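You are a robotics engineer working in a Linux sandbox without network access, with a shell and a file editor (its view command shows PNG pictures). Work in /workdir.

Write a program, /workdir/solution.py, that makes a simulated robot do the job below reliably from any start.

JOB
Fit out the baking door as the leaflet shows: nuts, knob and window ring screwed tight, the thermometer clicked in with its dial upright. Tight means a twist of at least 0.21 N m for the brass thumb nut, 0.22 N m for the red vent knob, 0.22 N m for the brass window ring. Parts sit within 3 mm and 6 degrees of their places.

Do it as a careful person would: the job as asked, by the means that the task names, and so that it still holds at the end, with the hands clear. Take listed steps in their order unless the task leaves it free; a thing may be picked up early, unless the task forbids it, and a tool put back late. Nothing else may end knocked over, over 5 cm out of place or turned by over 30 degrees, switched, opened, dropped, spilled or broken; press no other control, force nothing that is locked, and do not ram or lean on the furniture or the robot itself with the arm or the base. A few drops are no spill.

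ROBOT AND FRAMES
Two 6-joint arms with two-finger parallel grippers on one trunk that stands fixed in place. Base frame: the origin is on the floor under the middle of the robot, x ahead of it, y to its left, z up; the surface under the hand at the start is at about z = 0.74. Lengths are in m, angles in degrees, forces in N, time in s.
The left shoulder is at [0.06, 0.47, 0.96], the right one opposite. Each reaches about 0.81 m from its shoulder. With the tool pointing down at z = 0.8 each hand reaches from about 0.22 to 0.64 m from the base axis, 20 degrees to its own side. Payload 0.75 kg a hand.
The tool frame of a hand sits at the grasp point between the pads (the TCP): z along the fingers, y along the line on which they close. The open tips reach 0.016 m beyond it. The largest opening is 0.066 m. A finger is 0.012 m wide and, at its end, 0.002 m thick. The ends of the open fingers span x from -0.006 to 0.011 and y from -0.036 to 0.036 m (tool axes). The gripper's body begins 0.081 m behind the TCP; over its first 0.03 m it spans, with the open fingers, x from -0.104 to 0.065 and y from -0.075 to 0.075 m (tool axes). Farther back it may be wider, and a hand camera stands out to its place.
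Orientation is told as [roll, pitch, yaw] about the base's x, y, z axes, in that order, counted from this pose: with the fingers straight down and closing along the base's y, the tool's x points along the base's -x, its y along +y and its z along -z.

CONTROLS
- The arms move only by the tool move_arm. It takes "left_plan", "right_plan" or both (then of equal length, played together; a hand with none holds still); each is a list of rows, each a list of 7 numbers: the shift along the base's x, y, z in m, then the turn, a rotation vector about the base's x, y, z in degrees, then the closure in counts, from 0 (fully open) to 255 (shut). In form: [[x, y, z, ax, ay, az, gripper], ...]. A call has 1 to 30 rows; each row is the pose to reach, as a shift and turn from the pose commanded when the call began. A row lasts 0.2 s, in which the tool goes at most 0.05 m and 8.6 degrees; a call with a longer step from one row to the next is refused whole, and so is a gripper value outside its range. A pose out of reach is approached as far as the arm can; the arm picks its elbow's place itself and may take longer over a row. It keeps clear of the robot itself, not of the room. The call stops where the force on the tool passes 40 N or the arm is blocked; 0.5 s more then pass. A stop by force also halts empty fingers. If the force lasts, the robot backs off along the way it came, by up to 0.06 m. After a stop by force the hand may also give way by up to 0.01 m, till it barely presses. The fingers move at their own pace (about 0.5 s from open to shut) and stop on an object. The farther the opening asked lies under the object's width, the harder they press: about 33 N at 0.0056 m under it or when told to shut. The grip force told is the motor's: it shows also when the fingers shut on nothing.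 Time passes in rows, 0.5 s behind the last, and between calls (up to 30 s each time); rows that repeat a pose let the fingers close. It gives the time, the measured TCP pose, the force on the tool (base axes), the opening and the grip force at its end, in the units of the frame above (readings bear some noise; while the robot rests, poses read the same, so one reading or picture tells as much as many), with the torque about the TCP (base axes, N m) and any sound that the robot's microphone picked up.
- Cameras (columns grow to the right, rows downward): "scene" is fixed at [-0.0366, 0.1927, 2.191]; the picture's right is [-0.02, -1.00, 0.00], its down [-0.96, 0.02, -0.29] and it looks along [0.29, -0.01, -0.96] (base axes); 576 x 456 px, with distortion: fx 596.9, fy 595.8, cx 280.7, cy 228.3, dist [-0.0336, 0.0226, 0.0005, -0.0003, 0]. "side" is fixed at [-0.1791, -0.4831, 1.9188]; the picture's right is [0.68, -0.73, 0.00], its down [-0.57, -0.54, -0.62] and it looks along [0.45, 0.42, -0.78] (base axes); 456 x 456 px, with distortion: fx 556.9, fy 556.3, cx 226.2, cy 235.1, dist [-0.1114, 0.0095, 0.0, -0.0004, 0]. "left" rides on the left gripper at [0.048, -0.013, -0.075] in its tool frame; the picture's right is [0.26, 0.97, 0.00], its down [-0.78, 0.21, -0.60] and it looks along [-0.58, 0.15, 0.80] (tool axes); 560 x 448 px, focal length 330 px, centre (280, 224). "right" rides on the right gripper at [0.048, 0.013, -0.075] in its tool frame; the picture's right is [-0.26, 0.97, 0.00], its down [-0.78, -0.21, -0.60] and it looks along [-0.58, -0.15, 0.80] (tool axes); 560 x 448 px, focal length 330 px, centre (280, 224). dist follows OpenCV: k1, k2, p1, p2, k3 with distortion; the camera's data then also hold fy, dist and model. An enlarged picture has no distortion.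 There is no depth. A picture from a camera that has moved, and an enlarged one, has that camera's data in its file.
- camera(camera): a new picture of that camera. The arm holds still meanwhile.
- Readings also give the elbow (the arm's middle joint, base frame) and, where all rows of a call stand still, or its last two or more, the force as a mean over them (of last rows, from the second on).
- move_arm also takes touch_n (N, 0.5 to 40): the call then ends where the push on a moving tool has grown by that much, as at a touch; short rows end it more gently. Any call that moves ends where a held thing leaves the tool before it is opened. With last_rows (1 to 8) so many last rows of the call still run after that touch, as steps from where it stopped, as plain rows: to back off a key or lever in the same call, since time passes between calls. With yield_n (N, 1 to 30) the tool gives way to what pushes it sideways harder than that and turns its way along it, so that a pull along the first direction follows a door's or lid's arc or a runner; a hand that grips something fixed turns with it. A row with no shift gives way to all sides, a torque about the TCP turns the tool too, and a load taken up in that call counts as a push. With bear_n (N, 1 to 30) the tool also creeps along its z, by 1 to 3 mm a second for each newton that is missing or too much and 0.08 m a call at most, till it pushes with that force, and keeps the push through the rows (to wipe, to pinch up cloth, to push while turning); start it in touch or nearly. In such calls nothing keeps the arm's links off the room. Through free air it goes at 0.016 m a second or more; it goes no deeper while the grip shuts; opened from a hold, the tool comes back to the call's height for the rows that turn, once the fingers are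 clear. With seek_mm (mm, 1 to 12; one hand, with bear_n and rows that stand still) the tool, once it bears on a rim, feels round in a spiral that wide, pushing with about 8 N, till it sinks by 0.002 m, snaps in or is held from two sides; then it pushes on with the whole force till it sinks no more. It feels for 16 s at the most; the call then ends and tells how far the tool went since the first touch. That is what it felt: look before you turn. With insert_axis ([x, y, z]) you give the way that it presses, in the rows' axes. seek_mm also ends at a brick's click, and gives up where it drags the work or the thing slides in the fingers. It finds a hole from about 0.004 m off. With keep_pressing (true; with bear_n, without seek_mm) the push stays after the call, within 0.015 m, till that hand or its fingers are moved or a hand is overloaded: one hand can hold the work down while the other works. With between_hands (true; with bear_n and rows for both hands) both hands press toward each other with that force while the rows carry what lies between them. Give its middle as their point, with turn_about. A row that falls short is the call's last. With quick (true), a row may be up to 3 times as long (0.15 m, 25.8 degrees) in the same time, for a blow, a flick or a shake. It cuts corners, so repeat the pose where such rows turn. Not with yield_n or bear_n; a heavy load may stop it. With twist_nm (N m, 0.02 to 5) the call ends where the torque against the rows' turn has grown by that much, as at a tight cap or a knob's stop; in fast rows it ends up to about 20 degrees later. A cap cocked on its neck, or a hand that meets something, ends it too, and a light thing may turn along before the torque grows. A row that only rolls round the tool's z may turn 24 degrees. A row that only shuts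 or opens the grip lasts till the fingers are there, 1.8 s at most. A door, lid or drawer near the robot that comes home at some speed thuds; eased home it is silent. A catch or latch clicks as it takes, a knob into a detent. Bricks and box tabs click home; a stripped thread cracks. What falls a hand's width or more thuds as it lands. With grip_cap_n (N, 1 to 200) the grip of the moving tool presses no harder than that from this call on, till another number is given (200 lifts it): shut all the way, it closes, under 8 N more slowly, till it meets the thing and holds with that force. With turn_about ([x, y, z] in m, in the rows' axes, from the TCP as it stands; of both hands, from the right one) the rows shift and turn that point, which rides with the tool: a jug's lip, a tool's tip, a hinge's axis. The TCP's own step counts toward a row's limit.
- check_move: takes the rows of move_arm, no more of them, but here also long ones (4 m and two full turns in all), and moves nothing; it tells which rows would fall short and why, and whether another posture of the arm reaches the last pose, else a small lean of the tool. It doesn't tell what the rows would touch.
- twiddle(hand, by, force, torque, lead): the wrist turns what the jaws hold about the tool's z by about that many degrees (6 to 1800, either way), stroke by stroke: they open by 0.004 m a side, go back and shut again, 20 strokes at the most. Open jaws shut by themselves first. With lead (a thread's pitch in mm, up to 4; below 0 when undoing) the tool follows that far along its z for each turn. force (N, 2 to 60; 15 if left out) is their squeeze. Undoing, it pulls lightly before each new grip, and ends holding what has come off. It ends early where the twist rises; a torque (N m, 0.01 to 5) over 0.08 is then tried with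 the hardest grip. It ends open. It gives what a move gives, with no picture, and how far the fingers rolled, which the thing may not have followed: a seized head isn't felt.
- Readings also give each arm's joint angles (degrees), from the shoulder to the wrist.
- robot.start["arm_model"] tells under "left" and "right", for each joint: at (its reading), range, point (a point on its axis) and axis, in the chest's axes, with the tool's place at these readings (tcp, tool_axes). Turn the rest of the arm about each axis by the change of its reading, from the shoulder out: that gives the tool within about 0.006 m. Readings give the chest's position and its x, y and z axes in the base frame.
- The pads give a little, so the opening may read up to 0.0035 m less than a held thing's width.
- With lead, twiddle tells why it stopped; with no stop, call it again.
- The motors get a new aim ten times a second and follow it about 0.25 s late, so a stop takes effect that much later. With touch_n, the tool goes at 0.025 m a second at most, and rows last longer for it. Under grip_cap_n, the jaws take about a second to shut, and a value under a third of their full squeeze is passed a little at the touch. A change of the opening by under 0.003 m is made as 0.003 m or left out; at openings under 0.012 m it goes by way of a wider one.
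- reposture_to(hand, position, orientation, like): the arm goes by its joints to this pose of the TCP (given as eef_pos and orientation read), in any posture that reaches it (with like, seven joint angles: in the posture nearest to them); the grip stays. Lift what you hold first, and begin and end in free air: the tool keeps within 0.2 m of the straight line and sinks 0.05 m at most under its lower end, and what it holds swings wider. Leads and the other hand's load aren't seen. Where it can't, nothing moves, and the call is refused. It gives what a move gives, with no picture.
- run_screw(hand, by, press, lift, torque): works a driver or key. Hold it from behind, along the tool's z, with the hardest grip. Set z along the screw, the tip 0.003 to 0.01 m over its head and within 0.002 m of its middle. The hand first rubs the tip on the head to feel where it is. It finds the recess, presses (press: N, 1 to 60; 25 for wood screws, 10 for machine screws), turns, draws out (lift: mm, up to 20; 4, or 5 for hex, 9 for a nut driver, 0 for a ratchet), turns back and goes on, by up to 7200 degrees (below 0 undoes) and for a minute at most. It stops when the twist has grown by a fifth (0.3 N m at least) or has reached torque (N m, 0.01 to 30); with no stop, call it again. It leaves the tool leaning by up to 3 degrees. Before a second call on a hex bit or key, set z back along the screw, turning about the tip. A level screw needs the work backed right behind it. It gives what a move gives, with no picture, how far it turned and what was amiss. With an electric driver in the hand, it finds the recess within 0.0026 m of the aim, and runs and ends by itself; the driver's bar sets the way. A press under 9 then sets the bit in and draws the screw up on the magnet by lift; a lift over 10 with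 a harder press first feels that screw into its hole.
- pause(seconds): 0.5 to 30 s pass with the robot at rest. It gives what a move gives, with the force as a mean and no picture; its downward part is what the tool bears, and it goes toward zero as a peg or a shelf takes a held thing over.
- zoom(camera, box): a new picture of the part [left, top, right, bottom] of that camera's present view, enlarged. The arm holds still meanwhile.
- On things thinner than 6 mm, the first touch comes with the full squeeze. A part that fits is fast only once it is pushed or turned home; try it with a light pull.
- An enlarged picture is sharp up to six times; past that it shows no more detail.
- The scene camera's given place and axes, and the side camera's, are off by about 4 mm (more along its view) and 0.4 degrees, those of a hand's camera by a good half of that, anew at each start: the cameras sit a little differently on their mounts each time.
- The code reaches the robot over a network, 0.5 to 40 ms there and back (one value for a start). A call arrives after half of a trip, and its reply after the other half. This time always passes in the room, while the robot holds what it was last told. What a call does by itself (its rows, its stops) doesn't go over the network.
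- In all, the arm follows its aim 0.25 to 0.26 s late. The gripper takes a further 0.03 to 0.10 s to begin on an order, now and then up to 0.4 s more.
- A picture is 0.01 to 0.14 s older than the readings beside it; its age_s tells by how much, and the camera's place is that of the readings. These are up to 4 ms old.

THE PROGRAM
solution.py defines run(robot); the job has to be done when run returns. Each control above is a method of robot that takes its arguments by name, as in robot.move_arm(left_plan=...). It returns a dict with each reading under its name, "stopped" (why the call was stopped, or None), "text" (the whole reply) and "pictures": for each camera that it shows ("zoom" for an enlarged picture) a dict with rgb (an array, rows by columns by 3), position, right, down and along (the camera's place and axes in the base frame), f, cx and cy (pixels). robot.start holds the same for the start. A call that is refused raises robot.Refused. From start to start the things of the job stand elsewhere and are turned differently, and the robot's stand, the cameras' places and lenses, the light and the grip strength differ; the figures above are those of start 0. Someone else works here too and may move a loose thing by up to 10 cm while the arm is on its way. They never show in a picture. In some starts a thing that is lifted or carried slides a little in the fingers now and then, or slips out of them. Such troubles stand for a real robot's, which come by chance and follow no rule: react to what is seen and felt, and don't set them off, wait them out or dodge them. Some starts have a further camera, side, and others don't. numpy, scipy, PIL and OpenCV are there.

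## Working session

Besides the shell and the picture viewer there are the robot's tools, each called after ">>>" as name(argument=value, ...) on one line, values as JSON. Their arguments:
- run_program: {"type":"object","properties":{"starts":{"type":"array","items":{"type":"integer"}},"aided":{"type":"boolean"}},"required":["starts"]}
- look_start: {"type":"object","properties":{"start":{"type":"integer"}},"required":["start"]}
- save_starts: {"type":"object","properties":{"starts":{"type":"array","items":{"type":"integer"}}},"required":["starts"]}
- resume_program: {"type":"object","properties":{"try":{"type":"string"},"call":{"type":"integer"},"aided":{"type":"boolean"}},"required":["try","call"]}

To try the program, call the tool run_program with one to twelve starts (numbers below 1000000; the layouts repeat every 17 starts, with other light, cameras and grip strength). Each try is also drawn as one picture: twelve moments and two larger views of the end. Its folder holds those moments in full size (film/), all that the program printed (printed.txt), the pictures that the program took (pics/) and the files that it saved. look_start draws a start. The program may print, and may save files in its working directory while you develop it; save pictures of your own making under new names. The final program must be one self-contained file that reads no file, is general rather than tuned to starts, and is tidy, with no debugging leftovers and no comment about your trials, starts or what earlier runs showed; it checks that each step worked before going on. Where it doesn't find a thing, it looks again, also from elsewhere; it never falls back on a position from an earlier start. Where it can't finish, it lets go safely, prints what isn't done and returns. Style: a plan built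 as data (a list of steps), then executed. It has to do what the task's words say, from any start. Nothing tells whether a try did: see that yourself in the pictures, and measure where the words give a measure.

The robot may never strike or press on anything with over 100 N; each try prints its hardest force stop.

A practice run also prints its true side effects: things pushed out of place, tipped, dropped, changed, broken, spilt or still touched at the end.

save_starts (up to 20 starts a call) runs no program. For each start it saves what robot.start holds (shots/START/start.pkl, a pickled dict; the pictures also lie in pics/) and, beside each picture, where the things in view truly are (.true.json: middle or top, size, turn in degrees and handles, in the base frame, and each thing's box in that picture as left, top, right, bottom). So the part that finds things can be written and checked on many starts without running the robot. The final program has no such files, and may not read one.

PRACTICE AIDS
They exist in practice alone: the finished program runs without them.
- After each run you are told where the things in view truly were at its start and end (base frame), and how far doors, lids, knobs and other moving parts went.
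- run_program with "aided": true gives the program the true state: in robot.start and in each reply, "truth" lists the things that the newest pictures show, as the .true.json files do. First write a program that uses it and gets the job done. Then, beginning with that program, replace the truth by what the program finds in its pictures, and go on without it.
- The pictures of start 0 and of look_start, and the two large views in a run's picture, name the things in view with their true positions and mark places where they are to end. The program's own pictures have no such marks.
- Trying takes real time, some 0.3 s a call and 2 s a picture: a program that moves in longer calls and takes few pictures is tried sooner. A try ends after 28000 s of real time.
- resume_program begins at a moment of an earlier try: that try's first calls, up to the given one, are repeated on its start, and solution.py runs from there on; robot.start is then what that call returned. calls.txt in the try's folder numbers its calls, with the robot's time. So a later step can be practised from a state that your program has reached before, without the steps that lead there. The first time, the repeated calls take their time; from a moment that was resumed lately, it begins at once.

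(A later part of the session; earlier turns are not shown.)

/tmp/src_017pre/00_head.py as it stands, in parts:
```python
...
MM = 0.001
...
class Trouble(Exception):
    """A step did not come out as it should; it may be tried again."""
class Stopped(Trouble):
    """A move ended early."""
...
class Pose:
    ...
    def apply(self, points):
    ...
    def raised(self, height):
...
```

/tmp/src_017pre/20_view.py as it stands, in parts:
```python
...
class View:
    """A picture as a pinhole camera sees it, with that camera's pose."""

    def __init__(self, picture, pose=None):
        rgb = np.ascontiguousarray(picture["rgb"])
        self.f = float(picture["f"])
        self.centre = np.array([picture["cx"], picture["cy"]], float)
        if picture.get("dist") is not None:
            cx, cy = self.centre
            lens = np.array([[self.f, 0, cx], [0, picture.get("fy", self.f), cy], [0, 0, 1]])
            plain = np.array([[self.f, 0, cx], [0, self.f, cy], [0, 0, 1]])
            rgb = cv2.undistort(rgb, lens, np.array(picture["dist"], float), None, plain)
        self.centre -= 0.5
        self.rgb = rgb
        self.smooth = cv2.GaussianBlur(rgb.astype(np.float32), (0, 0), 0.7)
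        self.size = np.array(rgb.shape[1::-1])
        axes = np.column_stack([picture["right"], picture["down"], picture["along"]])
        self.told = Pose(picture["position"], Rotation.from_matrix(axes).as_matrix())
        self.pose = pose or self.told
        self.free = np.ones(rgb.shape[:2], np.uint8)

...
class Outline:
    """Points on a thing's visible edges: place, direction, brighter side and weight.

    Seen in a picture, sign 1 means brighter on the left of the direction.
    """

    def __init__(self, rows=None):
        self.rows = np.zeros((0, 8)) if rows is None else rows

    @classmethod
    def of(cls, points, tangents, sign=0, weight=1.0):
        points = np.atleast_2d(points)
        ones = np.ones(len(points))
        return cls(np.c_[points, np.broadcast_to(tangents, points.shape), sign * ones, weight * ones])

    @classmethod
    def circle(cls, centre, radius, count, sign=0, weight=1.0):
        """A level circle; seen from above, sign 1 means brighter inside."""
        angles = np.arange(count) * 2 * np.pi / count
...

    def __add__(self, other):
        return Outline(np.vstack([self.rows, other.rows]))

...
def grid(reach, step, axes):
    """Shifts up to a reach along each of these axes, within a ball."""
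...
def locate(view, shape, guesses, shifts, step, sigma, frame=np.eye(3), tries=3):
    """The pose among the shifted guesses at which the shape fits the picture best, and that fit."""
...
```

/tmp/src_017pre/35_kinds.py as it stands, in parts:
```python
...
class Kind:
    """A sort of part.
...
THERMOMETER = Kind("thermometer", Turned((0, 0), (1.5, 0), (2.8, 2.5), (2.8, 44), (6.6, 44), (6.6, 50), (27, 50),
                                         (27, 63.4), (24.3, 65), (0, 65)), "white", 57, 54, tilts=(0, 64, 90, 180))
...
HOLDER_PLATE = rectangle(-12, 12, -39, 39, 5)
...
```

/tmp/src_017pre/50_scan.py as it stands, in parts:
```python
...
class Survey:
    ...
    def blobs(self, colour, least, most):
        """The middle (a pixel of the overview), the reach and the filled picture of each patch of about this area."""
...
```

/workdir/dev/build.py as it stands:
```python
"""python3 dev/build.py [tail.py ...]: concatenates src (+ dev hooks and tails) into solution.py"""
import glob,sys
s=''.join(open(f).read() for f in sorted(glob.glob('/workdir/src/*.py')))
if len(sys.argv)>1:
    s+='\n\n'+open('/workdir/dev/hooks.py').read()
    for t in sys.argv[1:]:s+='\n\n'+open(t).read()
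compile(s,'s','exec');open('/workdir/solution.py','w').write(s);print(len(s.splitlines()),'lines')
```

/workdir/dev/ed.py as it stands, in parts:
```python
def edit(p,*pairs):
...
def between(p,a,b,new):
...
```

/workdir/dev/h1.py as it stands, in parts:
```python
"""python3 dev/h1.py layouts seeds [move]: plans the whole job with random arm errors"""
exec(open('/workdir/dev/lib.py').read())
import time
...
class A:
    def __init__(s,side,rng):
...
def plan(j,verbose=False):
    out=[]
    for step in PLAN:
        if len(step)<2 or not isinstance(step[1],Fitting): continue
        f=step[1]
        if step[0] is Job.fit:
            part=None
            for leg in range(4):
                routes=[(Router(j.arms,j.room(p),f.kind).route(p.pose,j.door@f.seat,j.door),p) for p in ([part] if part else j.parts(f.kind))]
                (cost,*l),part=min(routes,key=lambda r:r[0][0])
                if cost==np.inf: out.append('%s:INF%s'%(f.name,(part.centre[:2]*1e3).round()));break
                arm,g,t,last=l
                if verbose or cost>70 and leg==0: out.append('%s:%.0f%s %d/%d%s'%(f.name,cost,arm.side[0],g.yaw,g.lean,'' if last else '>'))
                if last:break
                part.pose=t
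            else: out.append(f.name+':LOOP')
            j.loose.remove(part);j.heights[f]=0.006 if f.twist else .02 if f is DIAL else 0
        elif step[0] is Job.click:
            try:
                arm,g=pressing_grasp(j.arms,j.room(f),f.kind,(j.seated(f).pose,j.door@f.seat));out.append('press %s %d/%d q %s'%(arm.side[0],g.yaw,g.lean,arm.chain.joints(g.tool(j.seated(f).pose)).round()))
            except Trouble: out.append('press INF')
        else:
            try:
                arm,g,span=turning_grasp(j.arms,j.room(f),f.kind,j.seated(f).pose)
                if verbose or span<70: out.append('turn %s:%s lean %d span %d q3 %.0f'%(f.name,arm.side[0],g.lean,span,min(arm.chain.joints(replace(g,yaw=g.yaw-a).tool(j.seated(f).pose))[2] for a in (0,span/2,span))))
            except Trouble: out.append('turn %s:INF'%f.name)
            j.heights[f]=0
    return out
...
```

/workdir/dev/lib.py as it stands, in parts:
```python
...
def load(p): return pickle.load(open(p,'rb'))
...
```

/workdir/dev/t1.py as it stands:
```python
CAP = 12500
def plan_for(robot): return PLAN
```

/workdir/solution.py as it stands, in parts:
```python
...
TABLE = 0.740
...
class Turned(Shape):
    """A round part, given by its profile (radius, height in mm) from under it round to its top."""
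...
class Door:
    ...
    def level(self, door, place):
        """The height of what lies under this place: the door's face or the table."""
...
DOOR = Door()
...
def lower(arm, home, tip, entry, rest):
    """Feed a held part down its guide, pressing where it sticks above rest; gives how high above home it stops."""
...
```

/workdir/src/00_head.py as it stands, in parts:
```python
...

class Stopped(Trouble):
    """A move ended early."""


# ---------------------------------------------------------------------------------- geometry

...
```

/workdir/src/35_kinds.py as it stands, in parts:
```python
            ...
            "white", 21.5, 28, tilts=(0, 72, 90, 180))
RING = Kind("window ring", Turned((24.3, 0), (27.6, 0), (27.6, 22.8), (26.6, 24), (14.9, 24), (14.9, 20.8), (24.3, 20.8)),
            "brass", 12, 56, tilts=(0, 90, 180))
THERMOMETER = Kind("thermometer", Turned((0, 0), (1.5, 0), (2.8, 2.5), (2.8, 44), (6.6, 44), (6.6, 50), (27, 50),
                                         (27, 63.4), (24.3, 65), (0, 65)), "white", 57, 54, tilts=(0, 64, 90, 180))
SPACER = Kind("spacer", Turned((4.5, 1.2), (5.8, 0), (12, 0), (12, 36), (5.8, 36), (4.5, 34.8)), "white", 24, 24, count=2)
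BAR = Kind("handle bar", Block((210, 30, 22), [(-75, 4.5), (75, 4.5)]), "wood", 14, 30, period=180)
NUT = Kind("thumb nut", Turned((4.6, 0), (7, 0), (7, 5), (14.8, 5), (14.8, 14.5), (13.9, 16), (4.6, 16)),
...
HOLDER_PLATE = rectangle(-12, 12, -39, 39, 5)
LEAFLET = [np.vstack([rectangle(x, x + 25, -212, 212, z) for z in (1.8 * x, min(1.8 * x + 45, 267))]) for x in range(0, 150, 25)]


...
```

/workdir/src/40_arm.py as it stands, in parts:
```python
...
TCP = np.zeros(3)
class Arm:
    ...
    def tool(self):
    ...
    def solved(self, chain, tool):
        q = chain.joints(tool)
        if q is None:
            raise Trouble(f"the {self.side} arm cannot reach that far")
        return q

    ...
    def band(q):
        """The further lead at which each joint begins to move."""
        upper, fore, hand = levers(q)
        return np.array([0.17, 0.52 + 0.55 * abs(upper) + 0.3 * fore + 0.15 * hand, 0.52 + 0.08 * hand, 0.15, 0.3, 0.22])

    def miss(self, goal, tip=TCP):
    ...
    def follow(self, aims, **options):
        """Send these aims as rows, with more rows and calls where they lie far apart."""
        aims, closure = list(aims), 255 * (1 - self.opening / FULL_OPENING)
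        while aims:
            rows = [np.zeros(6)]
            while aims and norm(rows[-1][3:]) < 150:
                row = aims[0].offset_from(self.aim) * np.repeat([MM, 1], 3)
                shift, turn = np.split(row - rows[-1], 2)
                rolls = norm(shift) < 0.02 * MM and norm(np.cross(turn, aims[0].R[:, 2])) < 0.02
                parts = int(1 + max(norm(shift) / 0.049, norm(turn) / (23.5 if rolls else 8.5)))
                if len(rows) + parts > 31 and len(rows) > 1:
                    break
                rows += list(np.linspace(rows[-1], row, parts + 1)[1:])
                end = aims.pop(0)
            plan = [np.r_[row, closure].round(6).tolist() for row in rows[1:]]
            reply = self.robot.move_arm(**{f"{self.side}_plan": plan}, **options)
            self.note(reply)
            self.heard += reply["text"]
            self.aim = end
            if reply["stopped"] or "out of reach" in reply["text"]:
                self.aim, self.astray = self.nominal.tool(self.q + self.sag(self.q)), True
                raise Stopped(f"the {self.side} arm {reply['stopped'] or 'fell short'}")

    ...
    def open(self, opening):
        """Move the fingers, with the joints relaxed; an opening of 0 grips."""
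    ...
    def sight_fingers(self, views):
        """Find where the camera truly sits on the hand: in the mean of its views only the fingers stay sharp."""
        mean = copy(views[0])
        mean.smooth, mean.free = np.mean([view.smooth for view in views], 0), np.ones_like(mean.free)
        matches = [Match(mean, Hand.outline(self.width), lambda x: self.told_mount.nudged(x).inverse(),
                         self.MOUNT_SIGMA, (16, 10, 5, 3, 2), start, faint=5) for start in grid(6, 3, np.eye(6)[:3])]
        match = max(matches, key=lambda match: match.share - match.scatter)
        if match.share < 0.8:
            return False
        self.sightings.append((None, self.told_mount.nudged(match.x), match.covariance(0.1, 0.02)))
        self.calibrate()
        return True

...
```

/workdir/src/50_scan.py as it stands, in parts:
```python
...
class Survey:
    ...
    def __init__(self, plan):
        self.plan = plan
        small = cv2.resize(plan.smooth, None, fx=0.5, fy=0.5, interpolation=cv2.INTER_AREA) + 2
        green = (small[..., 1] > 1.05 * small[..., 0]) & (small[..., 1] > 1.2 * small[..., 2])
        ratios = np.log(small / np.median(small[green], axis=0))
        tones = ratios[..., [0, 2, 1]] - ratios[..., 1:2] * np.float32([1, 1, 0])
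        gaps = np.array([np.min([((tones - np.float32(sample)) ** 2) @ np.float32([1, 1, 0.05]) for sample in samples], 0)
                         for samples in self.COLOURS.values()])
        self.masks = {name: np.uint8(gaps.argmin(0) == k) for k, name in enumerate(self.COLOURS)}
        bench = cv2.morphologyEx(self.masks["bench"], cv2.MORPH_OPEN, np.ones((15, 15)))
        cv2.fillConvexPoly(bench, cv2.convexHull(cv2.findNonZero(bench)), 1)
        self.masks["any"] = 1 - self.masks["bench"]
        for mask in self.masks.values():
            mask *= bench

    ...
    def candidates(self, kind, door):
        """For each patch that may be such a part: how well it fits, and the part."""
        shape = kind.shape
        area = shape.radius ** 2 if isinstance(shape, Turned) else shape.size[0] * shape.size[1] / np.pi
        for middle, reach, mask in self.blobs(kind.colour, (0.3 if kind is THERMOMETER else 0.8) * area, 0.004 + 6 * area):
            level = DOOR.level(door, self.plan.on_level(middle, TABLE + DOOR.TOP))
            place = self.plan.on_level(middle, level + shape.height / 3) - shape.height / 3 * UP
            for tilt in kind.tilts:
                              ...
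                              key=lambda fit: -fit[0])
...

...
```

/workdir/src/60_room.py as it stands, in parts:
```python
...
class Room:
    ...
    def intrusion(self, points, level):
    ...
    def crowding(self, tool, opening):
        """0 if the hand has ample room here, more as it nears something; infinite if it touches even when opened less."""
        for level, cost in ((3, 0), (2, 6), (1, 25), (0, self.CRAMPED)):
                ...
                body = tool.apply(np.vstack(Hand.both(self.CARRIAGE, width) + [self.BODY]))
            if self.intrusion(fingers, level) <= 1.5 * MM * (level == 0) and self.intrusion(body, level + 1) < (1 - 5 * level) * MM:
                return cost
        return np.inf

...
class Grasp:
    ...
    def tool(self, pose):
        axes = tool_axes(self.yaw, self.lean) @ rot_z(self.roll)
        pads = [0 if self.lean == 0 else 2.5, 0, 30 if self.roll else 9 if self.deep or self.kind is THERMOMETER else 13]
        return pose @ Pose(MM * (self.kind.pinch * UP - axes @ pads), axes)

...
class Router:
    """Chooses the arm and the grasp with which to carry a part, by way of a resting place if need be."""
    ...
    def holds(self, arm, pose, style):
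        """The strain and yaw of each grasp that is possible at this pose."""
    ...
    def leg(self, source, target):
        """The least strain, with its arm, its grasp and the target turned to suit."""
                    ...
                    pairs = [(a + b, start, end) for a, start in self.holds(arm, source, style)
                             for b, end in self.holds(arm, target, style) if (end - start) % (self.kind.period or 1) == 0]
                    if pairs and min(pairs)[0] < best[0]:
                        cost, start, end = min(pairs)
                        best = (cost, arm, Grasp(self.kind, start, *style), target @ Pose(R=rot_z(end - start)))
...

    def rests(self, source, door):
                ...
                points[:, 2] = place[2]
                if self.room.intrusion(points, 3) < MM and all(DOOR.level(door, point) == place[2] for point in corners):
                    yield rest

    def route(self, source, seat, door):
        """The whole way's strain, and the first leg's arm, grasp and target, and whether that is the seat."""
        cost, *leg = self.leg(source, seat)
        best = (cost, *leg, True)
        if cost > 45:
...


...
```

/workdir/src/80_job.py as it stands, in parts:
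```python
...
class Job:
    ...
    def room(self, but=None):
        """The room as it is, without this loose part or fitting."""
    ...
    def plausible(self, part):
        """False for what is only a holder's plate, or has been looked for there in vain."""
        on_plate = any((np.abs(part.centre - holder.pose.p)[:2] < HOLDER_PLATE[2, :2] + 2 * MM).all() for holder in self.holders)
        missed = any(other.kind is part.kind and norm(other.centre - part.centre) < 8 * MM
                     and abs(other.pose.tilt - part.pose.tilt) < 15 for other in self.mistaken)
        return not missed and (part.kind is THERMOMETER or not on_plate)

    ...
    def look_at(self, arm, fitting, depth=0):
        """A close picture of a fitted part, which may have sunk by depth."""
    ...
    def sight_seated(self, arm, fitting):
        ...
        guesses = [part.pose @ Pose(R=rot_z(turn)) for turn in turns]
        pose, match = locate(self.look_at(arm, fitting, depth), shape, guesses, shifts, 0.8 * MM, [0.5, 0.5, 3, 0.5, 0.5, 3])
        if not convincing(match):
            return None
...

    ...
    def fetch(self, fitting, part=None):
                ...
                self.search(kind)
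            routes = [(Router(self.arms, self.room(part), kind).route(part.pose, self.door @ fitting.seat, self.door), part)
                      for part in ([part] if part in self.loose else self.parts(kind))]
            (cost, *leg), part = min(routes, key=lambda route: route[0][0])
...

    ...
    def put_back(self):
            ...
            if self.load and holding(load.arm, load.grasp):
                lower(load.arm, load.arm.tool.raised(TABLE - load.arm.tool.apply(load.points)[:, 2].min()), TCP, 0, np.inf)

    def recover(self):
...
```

```bash
cd /workdir; cat > /tmp/e3.py <<'EOF'
import sys; sys.path.insert(0,'/workdir/dev')
from ed import *
edit('src/00_head.py',('''class Stopped(Trouble):
    """A move ended early."""


''',''))
edit('src/40_arm.py',('raise Stopped(','raise Trouble('),('grid(6, 3, np.eye(6)[:3])','grid(10, 4, np.eye(6)[:3])'),
('''        return np.array([0.17, 0.52 + 0.55 * abs(upper) + 0.3 * fore + 0.15 * hand, 0.52 + 0.08 * hand, 0.15, 0.3, 0.22])
''','''        shoulder, elbow = 0.52 + 0.55 * abs(upper) + 0.3 * fore + 0.15 * hand, 0.52 + 0.08 * hand
        return np.array([0.17, shoulder, elbow, 0.15, 0.3, 0.22])
'''))
between('src/20_view.py','    @classmethod\n    def sides','    def __add__','')
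edit('src/20_view.py',('def __init__(self, picture, pose=None):','def __init__(self, picture):'),('self.pose = pose or self.told','self.pose = self.told'),
('"""A picture as a pinhole camera sees it, with that camera\'s pose."""','"""A picture as a pinhole camera sees it, with that camera\'s pose as told and as believed."""'))
edit('src/35_kinds.py',
('''RING = Kind("window ring", Turned((24.3, 0), (27.6, 0), (27.6, 22.8), (26.6, 24), (14.9, 24), (14.9, 20.8), (24.3, 20.8)),
            "brass", 12, 56, tilts=(0, 90, 180))''','''RING = Kind("window ring", Turned((24.3, 0), (27.6, 0), (27.6, 22.8), (26.6, 24), (14.9, 24), (14.9, 20.8),
                                  (24.3, 20.8)), "brass", 12, 56, tilts=(0, 90, 180))'''),
('''(4.5, 34.8)), "white", 24, 24, count=2)''','''(4.5, 34.8)),
              "white", 24, 24, count=2)'''),
('''for z in (1.8 * x, min(1.8 * x + 45, 267))]) for x in range(0, 150, 25)]''','''for z in (1.8 * x, min(1.8 * x + 45, 267))])
           for x in range(0, 150, 25)]'''))
edit('src/50_scan.py',
('''        gaps = np.array([np.min([((tones - np.float32(sample)) ** 2) @ np.float32([1, 1, 0.05]) for sample in samples], 0)
''','''        weights = np.float32([1, 1, 0.05])
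        gaps = np.array([np.min([(tones - np.float32(sample)) ** 2 @ weights for sample in samples], 0)
'''),
('''        for middle, reach, mask in self.blobs(kind.colour, (0.3 if kind is THERMOMETER else 0.8) * area, 0.004 + 6 * area):
''','''        least = (0.3 if kind is THERMOMETER else 0.8) * area
        for middle, reach, mask in self.blobs(kind.colour, least, 0.004 + 6 * area):
'''))
edit('src/60_room.py',
('''"""0 if the hand has ample room here, more as it nears something; infinite if it touches even when opened less."""''','''"""0 if the hand has ample room here, more as it nears something; infinite if it touches, opened less too."""'''),
('''            if self.intrusion(fingers, level) <= 1.5 * MM * (level == 0) and self.intrusion(body, level + 1) < (1 - 5 * level) * MM:
''','''            if (self.intrusion(fingers, level) <= 1.5 * MM * (level == 0)
                    and self.intrusion(body, level + 1) < (1 - 5 * level) * MM):
'''),
('''        pads = [0 if self.lean == 0 else 2.5, 0, 30 if self.roll else 9 if self.deep or self.kind is THERMOMETER else 13]
''','''        depth = 30 if self.roll else 9 if self.deep or self.kind is THERMOMETER else 13
        pads = [2.5 if self.lean else 0, 0, depth]
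'''),
('''                             for b, end in self.holds(arm, target, style) if (end - start) % (self.kind.period or 1) == 0]
''','''                             for b, end in self.holds(arm, target, style)
                             if (end - start) % (self.kind.period or 1) == 0]
'''),
('''                if self.room.intrusion(points, 3) < MM and all(DOOR.level(door, point) == place[2] for point in corners):
''','''                flat = all(DOOR.level(door, corner) == place[2] for corner in corners)
                if flat and self.room.intrusion(points, 3) < MM:
'''))
edit('src/80_job.py',
('''        on_plate = any((np.abs(part.centre - holder.pose.p)[:2] < HOLDER_PLATE[2, :2] + 2 * MM).all() for holder in self.holders)
''','''        on_plate = any((np.abs(part.centre - holder.pose.p)[:2] < HOLDER_PLATE[2, :2] + 2 * MM).all()
                       for holder in self.holders)
'''),
('''        pose, match = locate(self.look_at(arm, fitting, depth), shape, guesses, shifts, 0.8 * MM, [0.5, 0.5, 3, 0.5, 0.5, 3])
''','''        play = 1.5 if fitting.kind is THERMOMETER else 0.5
        view = self.look_at(arm, fitting, depth)
        pose, match = locate(view, shape, guesses, shifts, 0.8 * MM, [play, play, 3, play, play, 3])
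'''),
('''            routes = [(Router(self.arms, self.room(part), kind).route(part.pose, self.door @ fitting.seat, self.door), part)
''','''            routes = [(Router(self.arms, self.room(part), kind).route(part.pose, fitting.seat, self.door), part)
'''),
('''                lower(load.arm, load.arm.tool.raised(TABLE - load.arm.tool.apply(load.points)[:, 2].min()), TCP, 0, np.inf)
''','''                tool = load.arm.tool
                lower(load.arm, tool.raised(TABLE - tool.apply(load.points)[:, 2].min()), TCP, 0, np.inf)
'''))
edit('src/60_room.py',('''        """The whole way's strain, and the first leg's arm, grasp and target, and whether that is the seat."""
        cost, *leg = self.leg(source, seat)
''','''        """The strain of the way to a seat on the door; its first leg's arm, grasp and target; whether that ends it."""
        seat = door @ seat
        cost, *leg = self.leg(source, seat)
'''))
edit('dev/h1.py',('route(p.pose,j.door@f.seat,j.door)','route(p.pose,f.seat,j.door)'))
EOF
python3 /tmp/e3.py; awk 'length>120{print FILENAME": "FNR": "length}' src/*; python3 dev/build.py; python3 - <<'EOF'
import re,collections
s=open('/workdir/solution.py').read()
names=re.findall(r'def (\w+)|class (\w+)|^\s*([A-Z_]{3,})\b.*=',s,re.M)
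c=collections.Counter(re.findall(r'\w+',s))
print([n for t in names for n in t if n and c[n]<2])
print([a for a in set(re.findall(r'self\.(\w+)',s)) if len(re.findall(r'\.'+a+r'\b',s))<2 and c[a]<2])
EOF
cat dev/fake.py | head -60
```

```text
2029 lines
['__matmul__', '__add__', '__len__']
[]
"""kinematic stand-in: checks that a dev program runs up to its first picture"""
import sys,pickle,os,numpy as np
from scipy.spatial.transform import Rotation as Rot
os.chdir('/tmp');ns={};exec(compile(open('/workdir/solution.py').read(),'solution.py','exec'),ns)
n=int(sys.argv[1]);import json
class R:
    class Refused(Exception):pass
    def __init__(s):
        s.start=pickle.load(open(f'/workdir/shots/{n}/start.pkl','rb'));s.start['truth']=json.load(open(f'/workdir/shots/{n}/pics/000_scene.true.json'))['things'];s.r=dict(s.start)
    def move_arm(s,**k):
        for h in('left','right'):
            P=k.get(h+'_plan')
            if P:
                P=np.array(P);assert len(P)<=30;Q=np.vstack([np.zeros(7),P]);assert np.linalg.norm(np.diff(Q[:,:3],axis=0),axis=1).max()<=.05
                r=Rot.from_rotvec(Q[:,3:6],degrees=True);assert np.degrees((r[1:]*r[:-1].inv()).magnitude()).max()<=24
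                s.r[h+'_eef_pos']=np.array(s.r[h+'_eef_pos'])+P[-1,:3];s.r[h+'_orientation']=(r[-1]*Rot.from_euler('xyz',s.r[h+'_orientation'],degrees=True)).as_euler('xyz',degrees=True);print(h,len(P),end=';')
        return s.r
    def reposture_to(s,**k):return s.r
    def camera(s,camera):return s.r
    def zoom(s,camera,box):return {'pictures':{'zoom':s.r['pictures'][camera]}}
ns['run'](R())
```

```bash
cd /workdir; export OMP_NUM_THREADS=1; python3 dev/build.py dev/t1.py; timeout 200 python3 dev/fake.py 3 | tail -c 600
```

```text
2138 lines
ght 18;left 2;left 3;right 6;right 3;right 1;left 2;left 3;right 2;right 3;left 3;right 30;right 29;right 7;right 22;right 29;right 28;right 30;right 20;right 19;right 29;right 19;right 21;right 18;left 2;left 3;right 6;right 3;right 1;145 calls 43 s ['calibrate right: the right camera could not make out the door and t', 'calibrate right: the right arm is held up', 'calibrate right: the right camera could not make out the door and t', 'calibrate right: the right arm is held up', 'calibrate right: the right camera could not make out the door and t', 'calibrate right: the right arm is held up']
```

>>> run_program(starts=[68,69,70,88,72,75,77,78,79,80,82,83], aided=true)

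```text
start 68: the program ran to its end; ended at 1513 s after 876 calls; force stops 0; side effects: none; picture: runs/017_start68/film.png
truly, at the start (base frame, m): long ceramic spacer middle [0.608, 0.334, 0.758], turned 108.0 degrees; long ceramic spacer middle [0.339, 0.422, 0.758], turned -89.0 degrees; wooden handle bar middle [0.468, 0.562, 0.751], turned -90.0 degrees; steel vent disc middle [0.297, -0.085, 0.749], turned -71.0 degrees; short brass collar middle [0.409, -0.129, 0.748], turned -66.0 degrees; round sight glass middle [0.608, 0.2, 0.746], turned 107.0 degrees; stepped ceramic bush middle [0.367, -0.202, 0.754], turned -124.0 degrees; brass thumb nut middle [0.274, 0.436, 0.748], turned 132.0 degrees; brass thumb nut middle [0.563, 0.534, 0.748], turned 62.0 degrees; red vent knob middle [0.586, -0.221, 0.75], turned 122.0 degrees; brass window ring middle [0.438, -0.053, 0.752], turned 103.0 degrees; oven thermometer middle [0.332, 0.56, 0.756], turned 158.0 degrees; baking door middle [0.395, 0.19, 0.791], turned -90.0 degrees
truly, at the end (base frame, m): long ceramic spacer middle [0.38, 0.115, 0.79], turned 126.0 degrees; long ceramic spacer middle [0.38, 0.265, 0.79], turned -105.0 degrees; wooden handle bar middle [0.38, 0.19, 0.819], turned 90.0 degrees; steel vent disc middle [0.295, 0.189, 0.781], turned -89.0 degrees; short brass collar middle [0.295, 0.191, 0.798], turned 63.0 degrees; round sight glass middle [0.475, 0.125, 0.79], turned 67.0 degrees; stepped ceramic bush middle [0.475, 0.255, 0.774], turned -64.0 degrees; brass thumb nut middle [0.38, 0.115, 0.838], turned 61.0 degrees; brass thumb nut middle [0.38, 0.265, 0.838], turned 20.0 degrees; red vent knob middle [0.295, 0.19, 0.816], turned -159.0 degrees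; brass window ring middle [0.475, 0.125, 0.789], turned 126.0 degrees; oven thermometer middle [0.475, 0.255, 0.777], turned -89.0 degrees; red sealing ring middle [0.35, -0.88, 0.755], turned -90.0 degrees
876 calls 6814 s ['fit handle bar: the left arm stopped in row 6 (left hand): the hel']

start 69: the program ran to its end; ended at 1616 s after 916 calls; force stops 0; side effects: none; picture: runs/017_start69/film.png
truly, at the start (base frame, m): long ceramic spacer middle [0.606, 0.132, 0.758], turned 67.0 degrees; long ceramic spacer middle [0.261, 0.433, 0.758], turned -8.0 degrees; wooden handle bar middle [0.293, 0.626, 0.751], turned 88.0 degrees; steel vent disc middle [0.333, -0.091, 0.749], turned 98.0 degrees; short brass collar middle [0.238, -0.078, 0.748], turned -43.0 degrees; round sight glass middle [0.602, -0.035, 0.746], turned -69.0 degrees; stepped ceramic bush middle [0.503, -0.067, 0.754], turned 64.0 degrees; brass thumb nut middle [0.344, 0.45, 0.748], turned -171.0 degrees; brass thumb nut middle [0.395, 0.522, 0.748], turned 132.0 degrees; red vent knob middle [0.337, -0.295, 0.75], turned -106.0 degrees; brass window ring middle [0.426, -0.19, 0.752], turned 7.0 degrees; oven thermometer middle [0.41, 0.666, 0.767], turned 82.0 degrees; baking door middle [0.395, 0.19, 0.791], turned -90.0 degrees
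truly, at the end (base frame, m): long ceramic spacer middle [0.381, 0.115, 0.79], turned 51.0 degrees; long ceramic spacer middle [0.381, 0.265, 0.79], turned -24.0 degrees; wooden handle bar middle [0.38, 0.19, 0.819], turned 90.0 degrees; steel vent disc middle [0.295, 0.19, 0.781], turned -180.0 degrees; short brass collar middle [0.296, 0.19, 0.798], turned 91.0 degrees; round sight glass middle [0.475, 0.125, 0.79], turned -45.0 degrees; stepped ceramic bush middle [0.476, 0.255, 0.774], turned 107.0 degrees; brass thumb nut middle [0.38, 0.265, 0.838], turned 149.0 degrees; brass thumb nut middle [0.38, 0.115, 0.838], turned 52.0 degrees; red vent knob middle [0.295, 0.19, 0.816], turned 49.0 degrees; brass window ring middle [0.475, 0.125, 0.789], turned 28.0 degrees; oven thermometer middle [0.475, 0.255, 0.777], turned -90.0 degrees; red sealing ring middle [0.35, -0.88, 0.755], turned -90.0 degrees
916 calls 7055 s []

start 70: the program ran to its end; ended at 1526 s after 863 calls; force stops 0; side effects: none; picture: runs/017_start70/film.png
truly, at the start (base frame, m): long ceramic spacer middle [0.238, 0.305, 0.758], turned -58.0 degrees; long ceramic spacer middle [0.272, 0.477, 0.758], turned 20.0 degrees; wooden handle bar middle [0.532, 0.283, 0.751], turned 13.0 degrees; steel vent disc middle [0.326, -0.281, 0.749], turned 71.0 degrees; short brass collar middle [0.474, -0.384, 0.748], turned 152.0 degrees; round sight glass middle [0.579, -0.417, 0.746], turned 169.0 degrees; stepped ceramic bush middle [0.367, -0.414, 0.754], turned 152.0 degrees; brass thumb nut middle [0.419, 0.485, 0.748], turned 54.0 degrees; brass thumb nut middle [0.374, 0.294, 0.748], turned 63.0 degrees; red vent knob middle [0.616, -0.114, 0.75], turned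 154.0 degrees; brass window ring middle [0.455, -0.218, 0.752], turned 83.0 degrees; oven thermometer middle [0.453, 0.382, 0.767], turned -139.0 degrees; baking door middle [0.395, 0.04, 0.791], turned -90.0 degrees
truly, at the end (base frame, m): long ceramic spacer middle [0.381, -0.035, 0.79], turned 47.0 degrees; long ceramic spacer middle [0.381, 0.115, 0.79], turned -27.0 degrees; wooden handle bar middle [0.381, 0.039, 0.819], turned -90.0 degrees; steel vent disc middle [0.295, 0.041, 0.781], turned -179.0 degrees; short brass collar middle [0.295, 0.041, 0.798], turned -151.0 degrees; round sight glass middle [0.475, -0.025, 0.79], turned -102.0 degrees; stepped ceramic bush middle [0.475, 0.105, 0.774], turned -163.0 degrees; brass thumb nut middle [0.38, -0.035, 0.838], turned -61.0 degrees; brass thumb nut middle [0.38, 0.115, 0.838], turned 48.0 degrees; red vent knob middle [0.295, 0.04, 0.816], turned 163.0 degrees; brass window ring middle [0.475, -0.025, 0.789], turned 95.0 degrees; oven thermometer middle [0.475, 0.105, 0.777], turned -89.0 degrees
863 calls 7180 s ['fit handle bar: the left arm stopped in row 6 (left hand): the hel']

start 88: the program ran to its end; ended at 1616 s after 904 calls; force stops 0; side effects: none; picture: runs/017_start88/film.png
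truly, at the start (base frame, m): long ceramic spacer middle [0.239, 0.455, 0.758], turned -114.0 degrees; long ceramic spacer middle [0.714, 0.367, 0.758], turned -126.0 degrees; wooden handle bar middle [0.491, 0.537, 0.751], turned -107.0 degrees; steel vent disc middle [0.3, -0.21, 0.749], turned 166.0 degrees; short brass collar middle [0.503, -0.348, 0.748], turned -85.0 degrees; round sight glass middle [0.416, -0.249, 0.746], turned -12.0 degrees; stepped ceramic bush middle [0.686, -0.171, 0.754], turned 99.0 degrees; brass thumb nut middle [0.404, 0.583, 0.748], turned -167.0 degrees; brass thumb nut middle [0.242, 0.362, 0.748], turned 50.0 degrees; red vent knob middle [0.42, -0.342, 0.75], turned -10.0 degrees; brass window ring middle [0.409, -0.173, 0.752], turned 164.0 degrees; oven thermometer middle [0.352, 0.455, 0.767], turned -10.0 degrees; baking door middle [0.395, 0.09, 0.791], turned -90.0 degrees; leaflet middle [0.697, 0.116, 0.873], turned -93.0 degrees
truly, at the end (base frame, m): long ceramic spacer middle [0.38, 0.165, 0.79], turned -159.0 degrees; long ceramic spacer middle [0.381, 0.014, 0.79], turned -66.0 degrees; wooden handle bar middle [0.381, 0.089, 0.819], turned 90.0 degrees; steel vent disc middle [0.296, 0.09, 0.781], turned -89.0 degrees; round sight glass middle [0.475, 0.024, 0.79], turned 156.0 degrees; stepped ceramic bush middle [0.475, 0.154, 0.774], turned -148.0 degrees; brass thumb nut middle [0.38, 0.165, 0.838], turned 65.0 degrees; brass thumb nut middle [0.38, 0.015, 0.838], turned 126.0 degrees; red vent knob middle [0.295, 0.09, 0.816], turned 66.0 degrees; brass window ring middle [0.475, 0.024, 0.789], turned -69.0 degrees; oven thermometer middle [0.475, 0.154, 0.777], turned -90.0 degrees; red sealing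 ring middle [0.35, -0.98, 0.755], turned -90.0 degrees
904 calls 7347 s []

start 72: the program ran to its end; ended at 1618 s after 931 calls; force stops 0; side effects: none; picture: runs/017_start72/film.png
truly, at the start (base frame, m): long ceramic spacer middle [0.264, 0.317, 0.758], turned 8.0 degrees; long ceramic spacer middle [0.381, 0.543, 0.758], turned -41.0 degrees; wooden handle bar middle [0.56, 0.434, 0.751], turned -8.0 degrees; steel vent disc middle [0.436, -0.198, 0.749], turned 84.0 degrees; short brass collar middle [0.622, -0.01, 0.748], turned 140.0 degrees; round sight glass middle [0.602, -0.163, 0.746], turned 109.0 degrees; stepped ceramic bush middle [0.412, -0.311, 0.754], turned 137.0 degrees; brass thumb nut middle [0.6, 0.364, 0.748], turned -139.0 degrees; brass thumb nut middle [0.235, 0.561, 0.748], turned 145.0 degrees; red vent knob middle [0.646, -0.306, 0.75], turned -147.0 degrees; brass window ring middle [0.607, 0.069, 0.752], turned -87.0 degrees; oven thermometer middle [0.451, 0.343, 0.767], turned -65.0 degrees; baking door middle [0.395, 0.09, 0.791], turned -90.0 degrees
truly, at the end (base frame, m): long ceramic spacer middle [0.38, 0.015, 0.79], turned -51.0 degrees; long ceramic spacer middle [0.38, 0.165, 0.79], turned -131.0 degrees; wooden handle bar middle [0.381, 0.09, 0.819], turned -90.0 degrees; steel vent disc middle [0.295, 0.091, 0.781], turned 90.0 degrees; short brass collar middle [0.295, 0.089, 0.798], turned -142.0 degrees; round sight glass middle [0.474, 0.025, 0.79], turned 159.0 degrees; stepped ceramic bush middle [0.475, 0.155, 0.774], turned -179.0 degrees; brass thumb nut middle [0.38, 0.165, 0.838], turned 150.0 degrees; brass thumb nut middle [0.38, 0.015, 0.838], turned -167.0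 degrees; red vent knob middle [0.295, 0.09, 0.816], turned -154.0 degrees; brass window ring middle [0.475, 0.025, 0.789], turned -141.0 degrees; oven thermometer middle [0.475, 0.155, 0.777], turned -89.0 degrees; red sealing ring middle [0.35, -0.98, 0.755], turned -90.0 degrees
931 calls 7536 s []

start 75: the program ran to its end; ended at 1401 s after 831 calls; force stops 0; side effects: none; picture: runs/017_start75/film.png
truly, at the start (base frame, m): long ceramic spacer middle [0.247, 0.277, 0.758], turned 31.0 degrees; long ceramic spacer middle [0.393, 0.249, 0.758], turned -92.0 degrees; wooden handle bar middle [0.602, 0.335, 0.751], turned 168.0 degrees; steel vent disc middle [0.6, -0.323, 0.749], turned -100.0 degrees; short brass collar middle [0.23, -0.478, 0.748], turned -135.0 degrees; round sight glass middle [0.471, -0.308, 0.746], turned -123.0 degrees; stepped ceramic bush middle [0.62, -0.142, 0.754], turned 80.0 degrees; brass thumb nut middle [0.297, 0.239, 0.748], turned -164.0 degrees; brass thumb nut middle [0.544, 0.412, 0.748], turned -24.0 degrees; red vent knob middle [0.463, -0.469, 0.75], turned 68.0 degrees; brass window ring middle [0.375, -0.265, 0.752], turned 172.0 degrees; oven thermometer middle [0.382, 0.319, 0.767], turned 96.0 degrees; baking door middle [0.395, -0.01, 0.791], turned -90.0 degrees
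truly, at the end (base frame, m): long ceramic spacer middle [0.38, -0.086, 0.79], turned 136.0 degrees; long ceramic spacer middle [0.38, 0.065, 0.79], turned -106.0 degrees; wooden handle bar middle [0.38, -0.01, 0.819], turned 90.0 degrees; steel vent disc middle [0.294, -0.01, 0.781], turned -90.0 degrees; short brass collar middle [0.295, -0.01, 0.798], turned -15.0 degrees; round sight glass middle [0.475, -0.074, 0.79], turned -92.0 degrees; stepped ceramic bush middle [0.475, 0.055, 0.774], turned 107.0 degrees; brass thumb nut middle [0.38, -0.085, 0.838], turned 34.0 degrees; brass thumb nut middle [0.38, 0.065, 0.838], turned -165.0 degrees; red vent knob middle [0.295, -0.01, 0.816], turned 107.0 degrees; brass window ring middle [0.475, -0.075, 0.789], turned -178.0 degrees; oven thermometer middle [0.475, 0.055, 0.777], turned -89.0 degrees; red sealing ring middle [0.35, -1.08, 0.755], turned -90.0 degrees
831 calls 7084 s []

start 77: the program ran to its end; ended at 1820 s after 1041 calls; force stops 0; side effects: none; picture: runs/017_start77/film.png
truly, at the start (base frame, m): long ceramic spacer middle [0.329, 0.343, 0.758], turned 154.0 degrees; long ceramic spacer middle [0.55, 0.341, 0.758], turned 158.0 degrees; wooden handle bar middle [0.635, 0.438, 0.751], turned -101.0 degrees; steel vent disc middle [0.355, -0.197, 0.749], turned 29.0 degrees; short brass collar middle [0.585, -0.207, 0.748], turned -59.0 degrees; round sight glass middle [0.39, -0.337, 0.746], turned -176.0 degrees; stepped ceramic bush middle [0.594, -0.399, 0.754], turned -18.0 degrees; brass thumb nut middle [0.265, 0.41, 0.748], turned -165.0 degrees; brass thumb nut middle [0.263, 0.356, 0.748], turned 158.0 degrees; red vent knob middle [0.601, -0.342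, 0.75], turned -112.0 degrees; brass window ring middle [0.507, -0.176, 0.752], turned -147.0 degrees; oven thermometer middle [0.412, 0.352, 0.767], turned 70.0 degrees; baking door middle [0.395, 0.09, 0.791], turned -90.0 degrees; leaflet middle [0.774, 0.014, 0.873], turned -89.0 degrees
truly, at the end (base frame, m): long ceramic spacer middle [0.38, 0.014, 0.79], turned 125.0 degrees; long ceramic spacer middle [0.381, 0.164, 0.79], turned 126.0 degrees; wooden handle bar middle [0.38, 0.09, 0.819], turned 90.0 degrees; steel vent disc middle [0.295, 0.09, 0.781], turned -1.0 degrees; short brass collar middle [0.295, 0.089, 0.798], turned -15.0 degrees; round sight glass middle [0.475, 0.024, 0.79], turned 124.0 degrees; stepped ceramic bush middle [0.476, 0.153, 0.774], turned 59.0 degrees; brass thumb nut middle [0.38, 0.014, 0.838], turned -160.0 degrees; brass thumb nut middle [0.381, 0.164, 0.838], turned 133.0 degrees; red vent knob middle [0.295, 0.089, 0.816], turned -78.0 degrees; brass window ring middle [0.475, 0.023, 0.789], turned -65.0 degrees; oven thermometer middle [0.475, 0.153, 0.777], turned -90.0 degrees; red sealing ring middle [0.35, -0.98, 0.755], turned -90.0 degrees
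1041 calls 8961 s []

start 78: the program ran to its end; ended at 1621 s after 897 calls; force stops 0; side effects: none; picture: runs/017_start78/film.png
truly, at the start (base frame, m): long ceramic spacer middle [0.381, 0.356, 0.758], turned 98.0 degrees; long ceramic spacer middle [0.305, 0.438, 0.758], turned -105.0 degrees; wooden handle bar middle [0.615, 0.454, 0.751], turned 149.0 degrees; steel vent disc middle [0.316, -0.225, 0.749], turned -118.0 degrees; short brass collar middle [0.426, -0.391, 0.748], turned 2.0 degrees; round sight glass middle [0.331, -0.324, 0.746], turned 82.0 degrees; stepped ceramic bush middle [0.368, -0.389, 0.754], turned 145.0 degrees; brass thumb nut middle [0.474, 0.361, 0.748], turned -126.0 degrees; brass thumb nut middle [0.6, 0.062, 0.748], turned -48.0 degrees; red vent knob middle [0.682, -0.204, 0.75], turned -17.0 degrees; brass window ring middle [0.481, -0.472, 0.752], turned 145.0 degrees; oven thermometer middle [0.39, 0.553, 0.767], turned 179.0 degrees; baking door middle [0.395, 0.04, 0.791], turned -90.0 degrees
truly, at the end (base frame, m): long ceramic spacer middle [0.381, 0.115, 0.79], turned 67.0 degrees; long ceramic spacer middle [0.381, -0.035, 0.79], turned 0.0 degrees; wooden handle bar middle [0.38, 0.041, 0.819], turned 90.0 degrees; steel vent disc middle [0.295, 0.04, 0.781], turned -90.0 degrees; short brass collar middle [0.295, 0.04, 0.798], turned 47.0 degrees; round sight glass middle [0.475, -0.025, 0.79], turned 156.0 degrees; stepped ceramic bush middle [0.475, 0.105, 0.774], turned -154.0 degrees; brass thumb nut middle [0.38, 0.115, 0.838], turned -167.0 degrees; brass thumb nut middle [0.38, -0.035, 0.838], turned -147.0 degrees; red vent knob middle [0.295, 0.04, 0.816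], turned -51.0 degrees; brass window ring middle [0.475, -0.025, 0.789], turned -149.0 degrees; oven thermometer middle [0.475, 0.105, 0.777], turned -90.0 degrees; red sealing ring middle [0.35, -1.03, 0.755], turned -90.0 degrees
897 calls 7347 s []

start 79: the program ran to its end; ended at 1851 s after 1085 calls; force stops 0; side effects: none; picture: runs/017_start79/film.png
truly, at the start (base frame, m): long ceramic spacer middle [0.59, 0.315, 0.758], turned 167.0 degrees; long ceramic spacer middle [0.39, 0.555, 0.758], turned -75.0 degrees; wooden handle bar middle [0.652, 0.467, 0.751], turned -44.0 degrees; steel vent disc middle [0.499, -0.379, 0.749], turned 4.0 degrees; short brass collar middle [0.332, -0.236, 0.748], turned -123.0 degrees; round sight glass middle [0.444, -0.151, 0.746], turned -131.0 degrees; stepped ceramic bush middle [0.661, -0.16, 0.754], turned 170.0 degrees; brass thumb nut middle [0.521, 0.381, 0.748], turned -132.0 degrees; brass thumb nut middle [0.397, 0.38, 0.748], turned 59.0 degrees; red vent knob middle [0.553, -0.165, 0.75], turned -2.0 degrees; brass window ring middle [0.615, -0.405, 0.752], turned -112.0 degrees; oven thermometer middle [0.46, 0.485, 0.778], turned -90.0 degrees; baking door middle [0.495, 0.09, 0.791], turned -90.0 degrees
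truly, at the end (base frame, m): long ceramic spacer middle [0.481, 0.014, 0.79], turned 137.0 degrees; long ceramic spacer middle [0.481, 0.165, 0.79], turned -127.0 degrees; wooden handle bar middle [0.481, 0.09, 0.819], turned -90.0 degrees; steel vent disc middle [0.395, 0.09, 0.781], turned 90.0 degrees; short brass collar middle [0.395, 0.09, 0.798], turned -17.0 degrees; round sight glass middle [0.574, 0.025, 0.79], turned 179.0 degrees; stepped ceramic bush middle [0.575, 0.155, 0.774], turned 154.0 degrees; brass thumb nut middle [0.48, 0.015, 0.838], turned -178.0 degrees; brass thumb nut middle [0.48, 0.165, 0.838], turned 32.0 degrees; red vent knob middle [0.395, 0.09, 0.816], turned 5.0 degrees; brass window ring middle [0.575, 0.025, 0.789], turned -157.0 degrees; oven thermometer middle [0.575, 0.155, 0.777], turned -90.0 degrees
1085 calls 9419 s ['fit vent disc: the right arm stopped in row 7 (right hand): the h']

start 80: the program ran to its end; ended at 1777 s after 987 calls; force stops 0; side effects: none; picture: runs/017_start80/film.png
truly, at the start (base frame, m): long ceramic spacer middle [0.524, 0.333, 0.758], turned 46.0 degrees; long ceramic spacer middle [0.287, 0.603, 0.758], turned 157.0 degrees; wooden handle bar middle [0.466, 0.419, 0.751], turned 93.0 degrees; steel vent disc middle [0.296, -0.225, 0.749], turned -79.0 degrees; short brass collar middle [0.573, -0.159, 0.748], turned -29.0 degrees; round sight glass middle [0.249, -0.358, 0.746], turned -89.0 degrees; stepped ceramic bush middle [0.41, -0.37, 0.754], turned 56.0 degrees; brass thumb nut middle [0.351, 0.322, 0.748], turned 66.0 degrees; brass thumb nut middle [0.255, 0.312, 0.748], turned 88.0 degrees; red vent knob middle [0.467, -0.269, 0.75],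 turned 175.0 degrees; brass window ring middle [0.657, -0.092, 0.752], turned -59.0 degrees; oven thermometer middle [0.395, 0.511, 0.756], turned -48.0 degrees; baking door middle [0.395, 0.09, 0.791], turned -90.0 degrees
truly, at the end (base frame, m): long ceramic spacer middle [0.38, 0.164, 0.79], turned 16.0 degrees; long ceramic spacer middle [0.38, 0.015, 0.79], turned 82.0 degrees; wooden handle bar middle [0.38, 0.09, 0.819], turned 90.0 degrees; steel vent disc middle [0.295, 0.09, 0.781], turned 180.0 degrees; short brass collar middle [0.295, 0.09, 0.798], turned 16.0 degrees; round sight glass middle [0.475, 0.024, 0.79], turned -157.0 degrees; brass thumb nut middle [0.38, 0.165, 0.838], turned 53.0 degrees; brass thumb nut middle [0.38, 0.015, 0.838], turned 136.0 degrees; red vent knob middle [0.295, 0.09, 0.816], turned -150.0 degrees; brass window ring middle [0.475, 0.025, 0.789], turned -7.0 degrees; oven thermometer middle [0.475, 0.155, 0.777], turned -90.0 degrees
987 calls 8592 s ['fit vent disc: the left arm stopped in row 6 (left hand): the hel']

start 82: the program ran to its end; ended at 1754 s after 1002 calls; force stops 0; side effects: none; picture: runs/017_start82/film.png
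truly, at the start (base frame, m): long ceramic spacer middle [0.278, 0.382, 0.758], turned 81.0 degrees; long ceramic spacer middle [0.423, 0.642, 0.758], turned -66.0 degrees; wooden handle bar middle [0.583, 0.405, 0.751], turned -11.0 degrees; steel vent disc middle [0.349, -0.122, 0.749], turned -83.0 degrees; short brass collar middle [0.482, -0.092, 0.748], turned 63.0 degrees; round sight glass middle [0.626, -0.248, 0.746], turned 134.0 degrees; stepped ceramic bush middle [0.46, -0.349, 0.754], turned -40.0 degrees; brass thumb nut middle [0.401, 0.372, 0.748], turned -158.0 degrees; brass thumb nut middle [0.419, 0.44, 0.748], turned -164.0 degrees; red vent knob middle [0.471, -0.217, 0.75], turned 116.0 degrees; brass window ring middle [0.588, -0.105, 0.752], turned -79.0 degrees; oven thermometer middle [0.34, 0.45, 0.767], turned 99.0 degrees; baking door middle [0.445, 0.14, 0.791], turned -90.0 degrees
truly, at the end (base frame, m): long ceramic spacer middle [0.431, 0.065, 0.79], turned 53.0 degrees; long ceramic spacer middle [0.43, 0.215, 0.79], turned -129.0 degrees; wooden handle bar middle [0.43, 0.14, 0.819], turned -90.0 degrees; steel vent disc middle [0.345, 0.141, 0.781], turned 180.0 degrees; round sight glass middle [0.526, 0.075, 0.79], turned -179.0 degrees; stepped ceramic bush middle [0.525, 0.205, 0.774], turned 37.0 degrees; brass thumb nut middle [0.43, 0.065, 0.838], turned -168.0 degrees; brass thumb nut middle [0.43, 0.215, 0.838], turned 98.0 degrees; red vent knob middle [0.345, 0.14, 0.816], turned 37.0 degrees; brass window ring middle [0.525, 0.075, 0.789], turned -41.0 degrees; oven thermometer middle [0.525, 0.205, 0.777], turned -90.0 degrees; red sealing ring middle [0.4, -0.93, 0.755], turned -90.0 degrees
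1002 calls 8814 s ['fit handle bar: the left arm stopped in row 7 (left hand): the hel', 'fit vent disc: the right arm stopped in row 6 (right hand): the h']

start 83: the program ran to its end; ended at 2114 s after 1430 calls; force stops 0; side effects: none; picture: runs/017_start83/film.png
truly, at the start (base frame, m): long ceramic spacer middle [0.292, 0.308, 0.758], turned -17.0 degrees; long ceramic spacer middle [0.453, 0.266, 0.758], turned -146.0 degrees; wooden handle bar middle [0.491, 0.48, 0.751], turned -61.0 degrees; steel vent disc middle [0.35, -0.228, 0.749], turned 146.0 degrees; short brass collar middle [0.448, -0.308, 0.748], turned 147.0 degrees; round sight glass middle [0.49, -0.36, 0.746], turned 177.0 degrees; stepped ceramic bush middle [0.365, -0.335, 0.754], turned -154.0 degrees; brass thumb nut middle [0.523, 0.284, 0.748], turned -63.0 degrees; brass thumb nut middle [0.625, 0.428, 0.748], turned -152.0 degrees; red vent knob middle [0.661, -0.301, 0.75], turned 112.0 degrees; brass window ring middle [0.503, -0.229, 0.752], turned 15.0 degrees; oven thermometer middle [0.323, 0.528, 0.767], turned 132.0 degrees; baking door middle [0.445, 0.04, 0.791], turned -90.0 degrees
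truly, at the end (base frame, m): long ceramic spacer middle [0.431, 0.115, 0.79], turned -17.0 degrees; long ceramic spacer middle [0.43, -0.036, 0.79], turned -145.0 degrees; wooden handle bar middle [0.43, 0.04, 0.819], turned -90.0 degrees; steel vent disc middle [0.345, 0.04, 0.781], turned -179.0 degrees; short brass collar middle [0.345, 0.04, 0.798], turned 178.0 degrees; round sight glass middle [0.525, -0.025, 0.79], turned -170.0 degrees; stepped ceramic bush middle [0.525, 0.105, 0.774], turned -120.0 degrees; brass thumb nut middle [0.43, 0.115, 0.838], turned -89.0 degrees; brass thumb nut middle [0.465, -0.055, 0.78], turned 23.0 degrees; red vent knob middle [0.345, 0.04, 0.816], turned 153.0 degrees; brass window ring middle [0.525, -0.025, 0.789], turned 22.0 degrees; oven thermometer middle [0.525, 0.105, 0.777], turned -91.0 degrees; red sealing ring middle [0.4, -1.03, 0.755], turned -90.0 degrees
1430 calls 10980 s ['turn upright thermometer: the dial cannot be read', 'turn upright thermometer: the dial cannot be read', 'turn upright thermometer: the dial cannot be read', 'turn upright thermometer: the dial cannot be read', 'turn upright thermometer: the dial cannot be read', 'fit right thumb nut: the left arm stopped in row 5 (left hand): the hel', 'screw right thumb nut: the fingers did not get round the thumb nut', 'screw right thumb nut: the fingers did not close on the thumb nut']
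```

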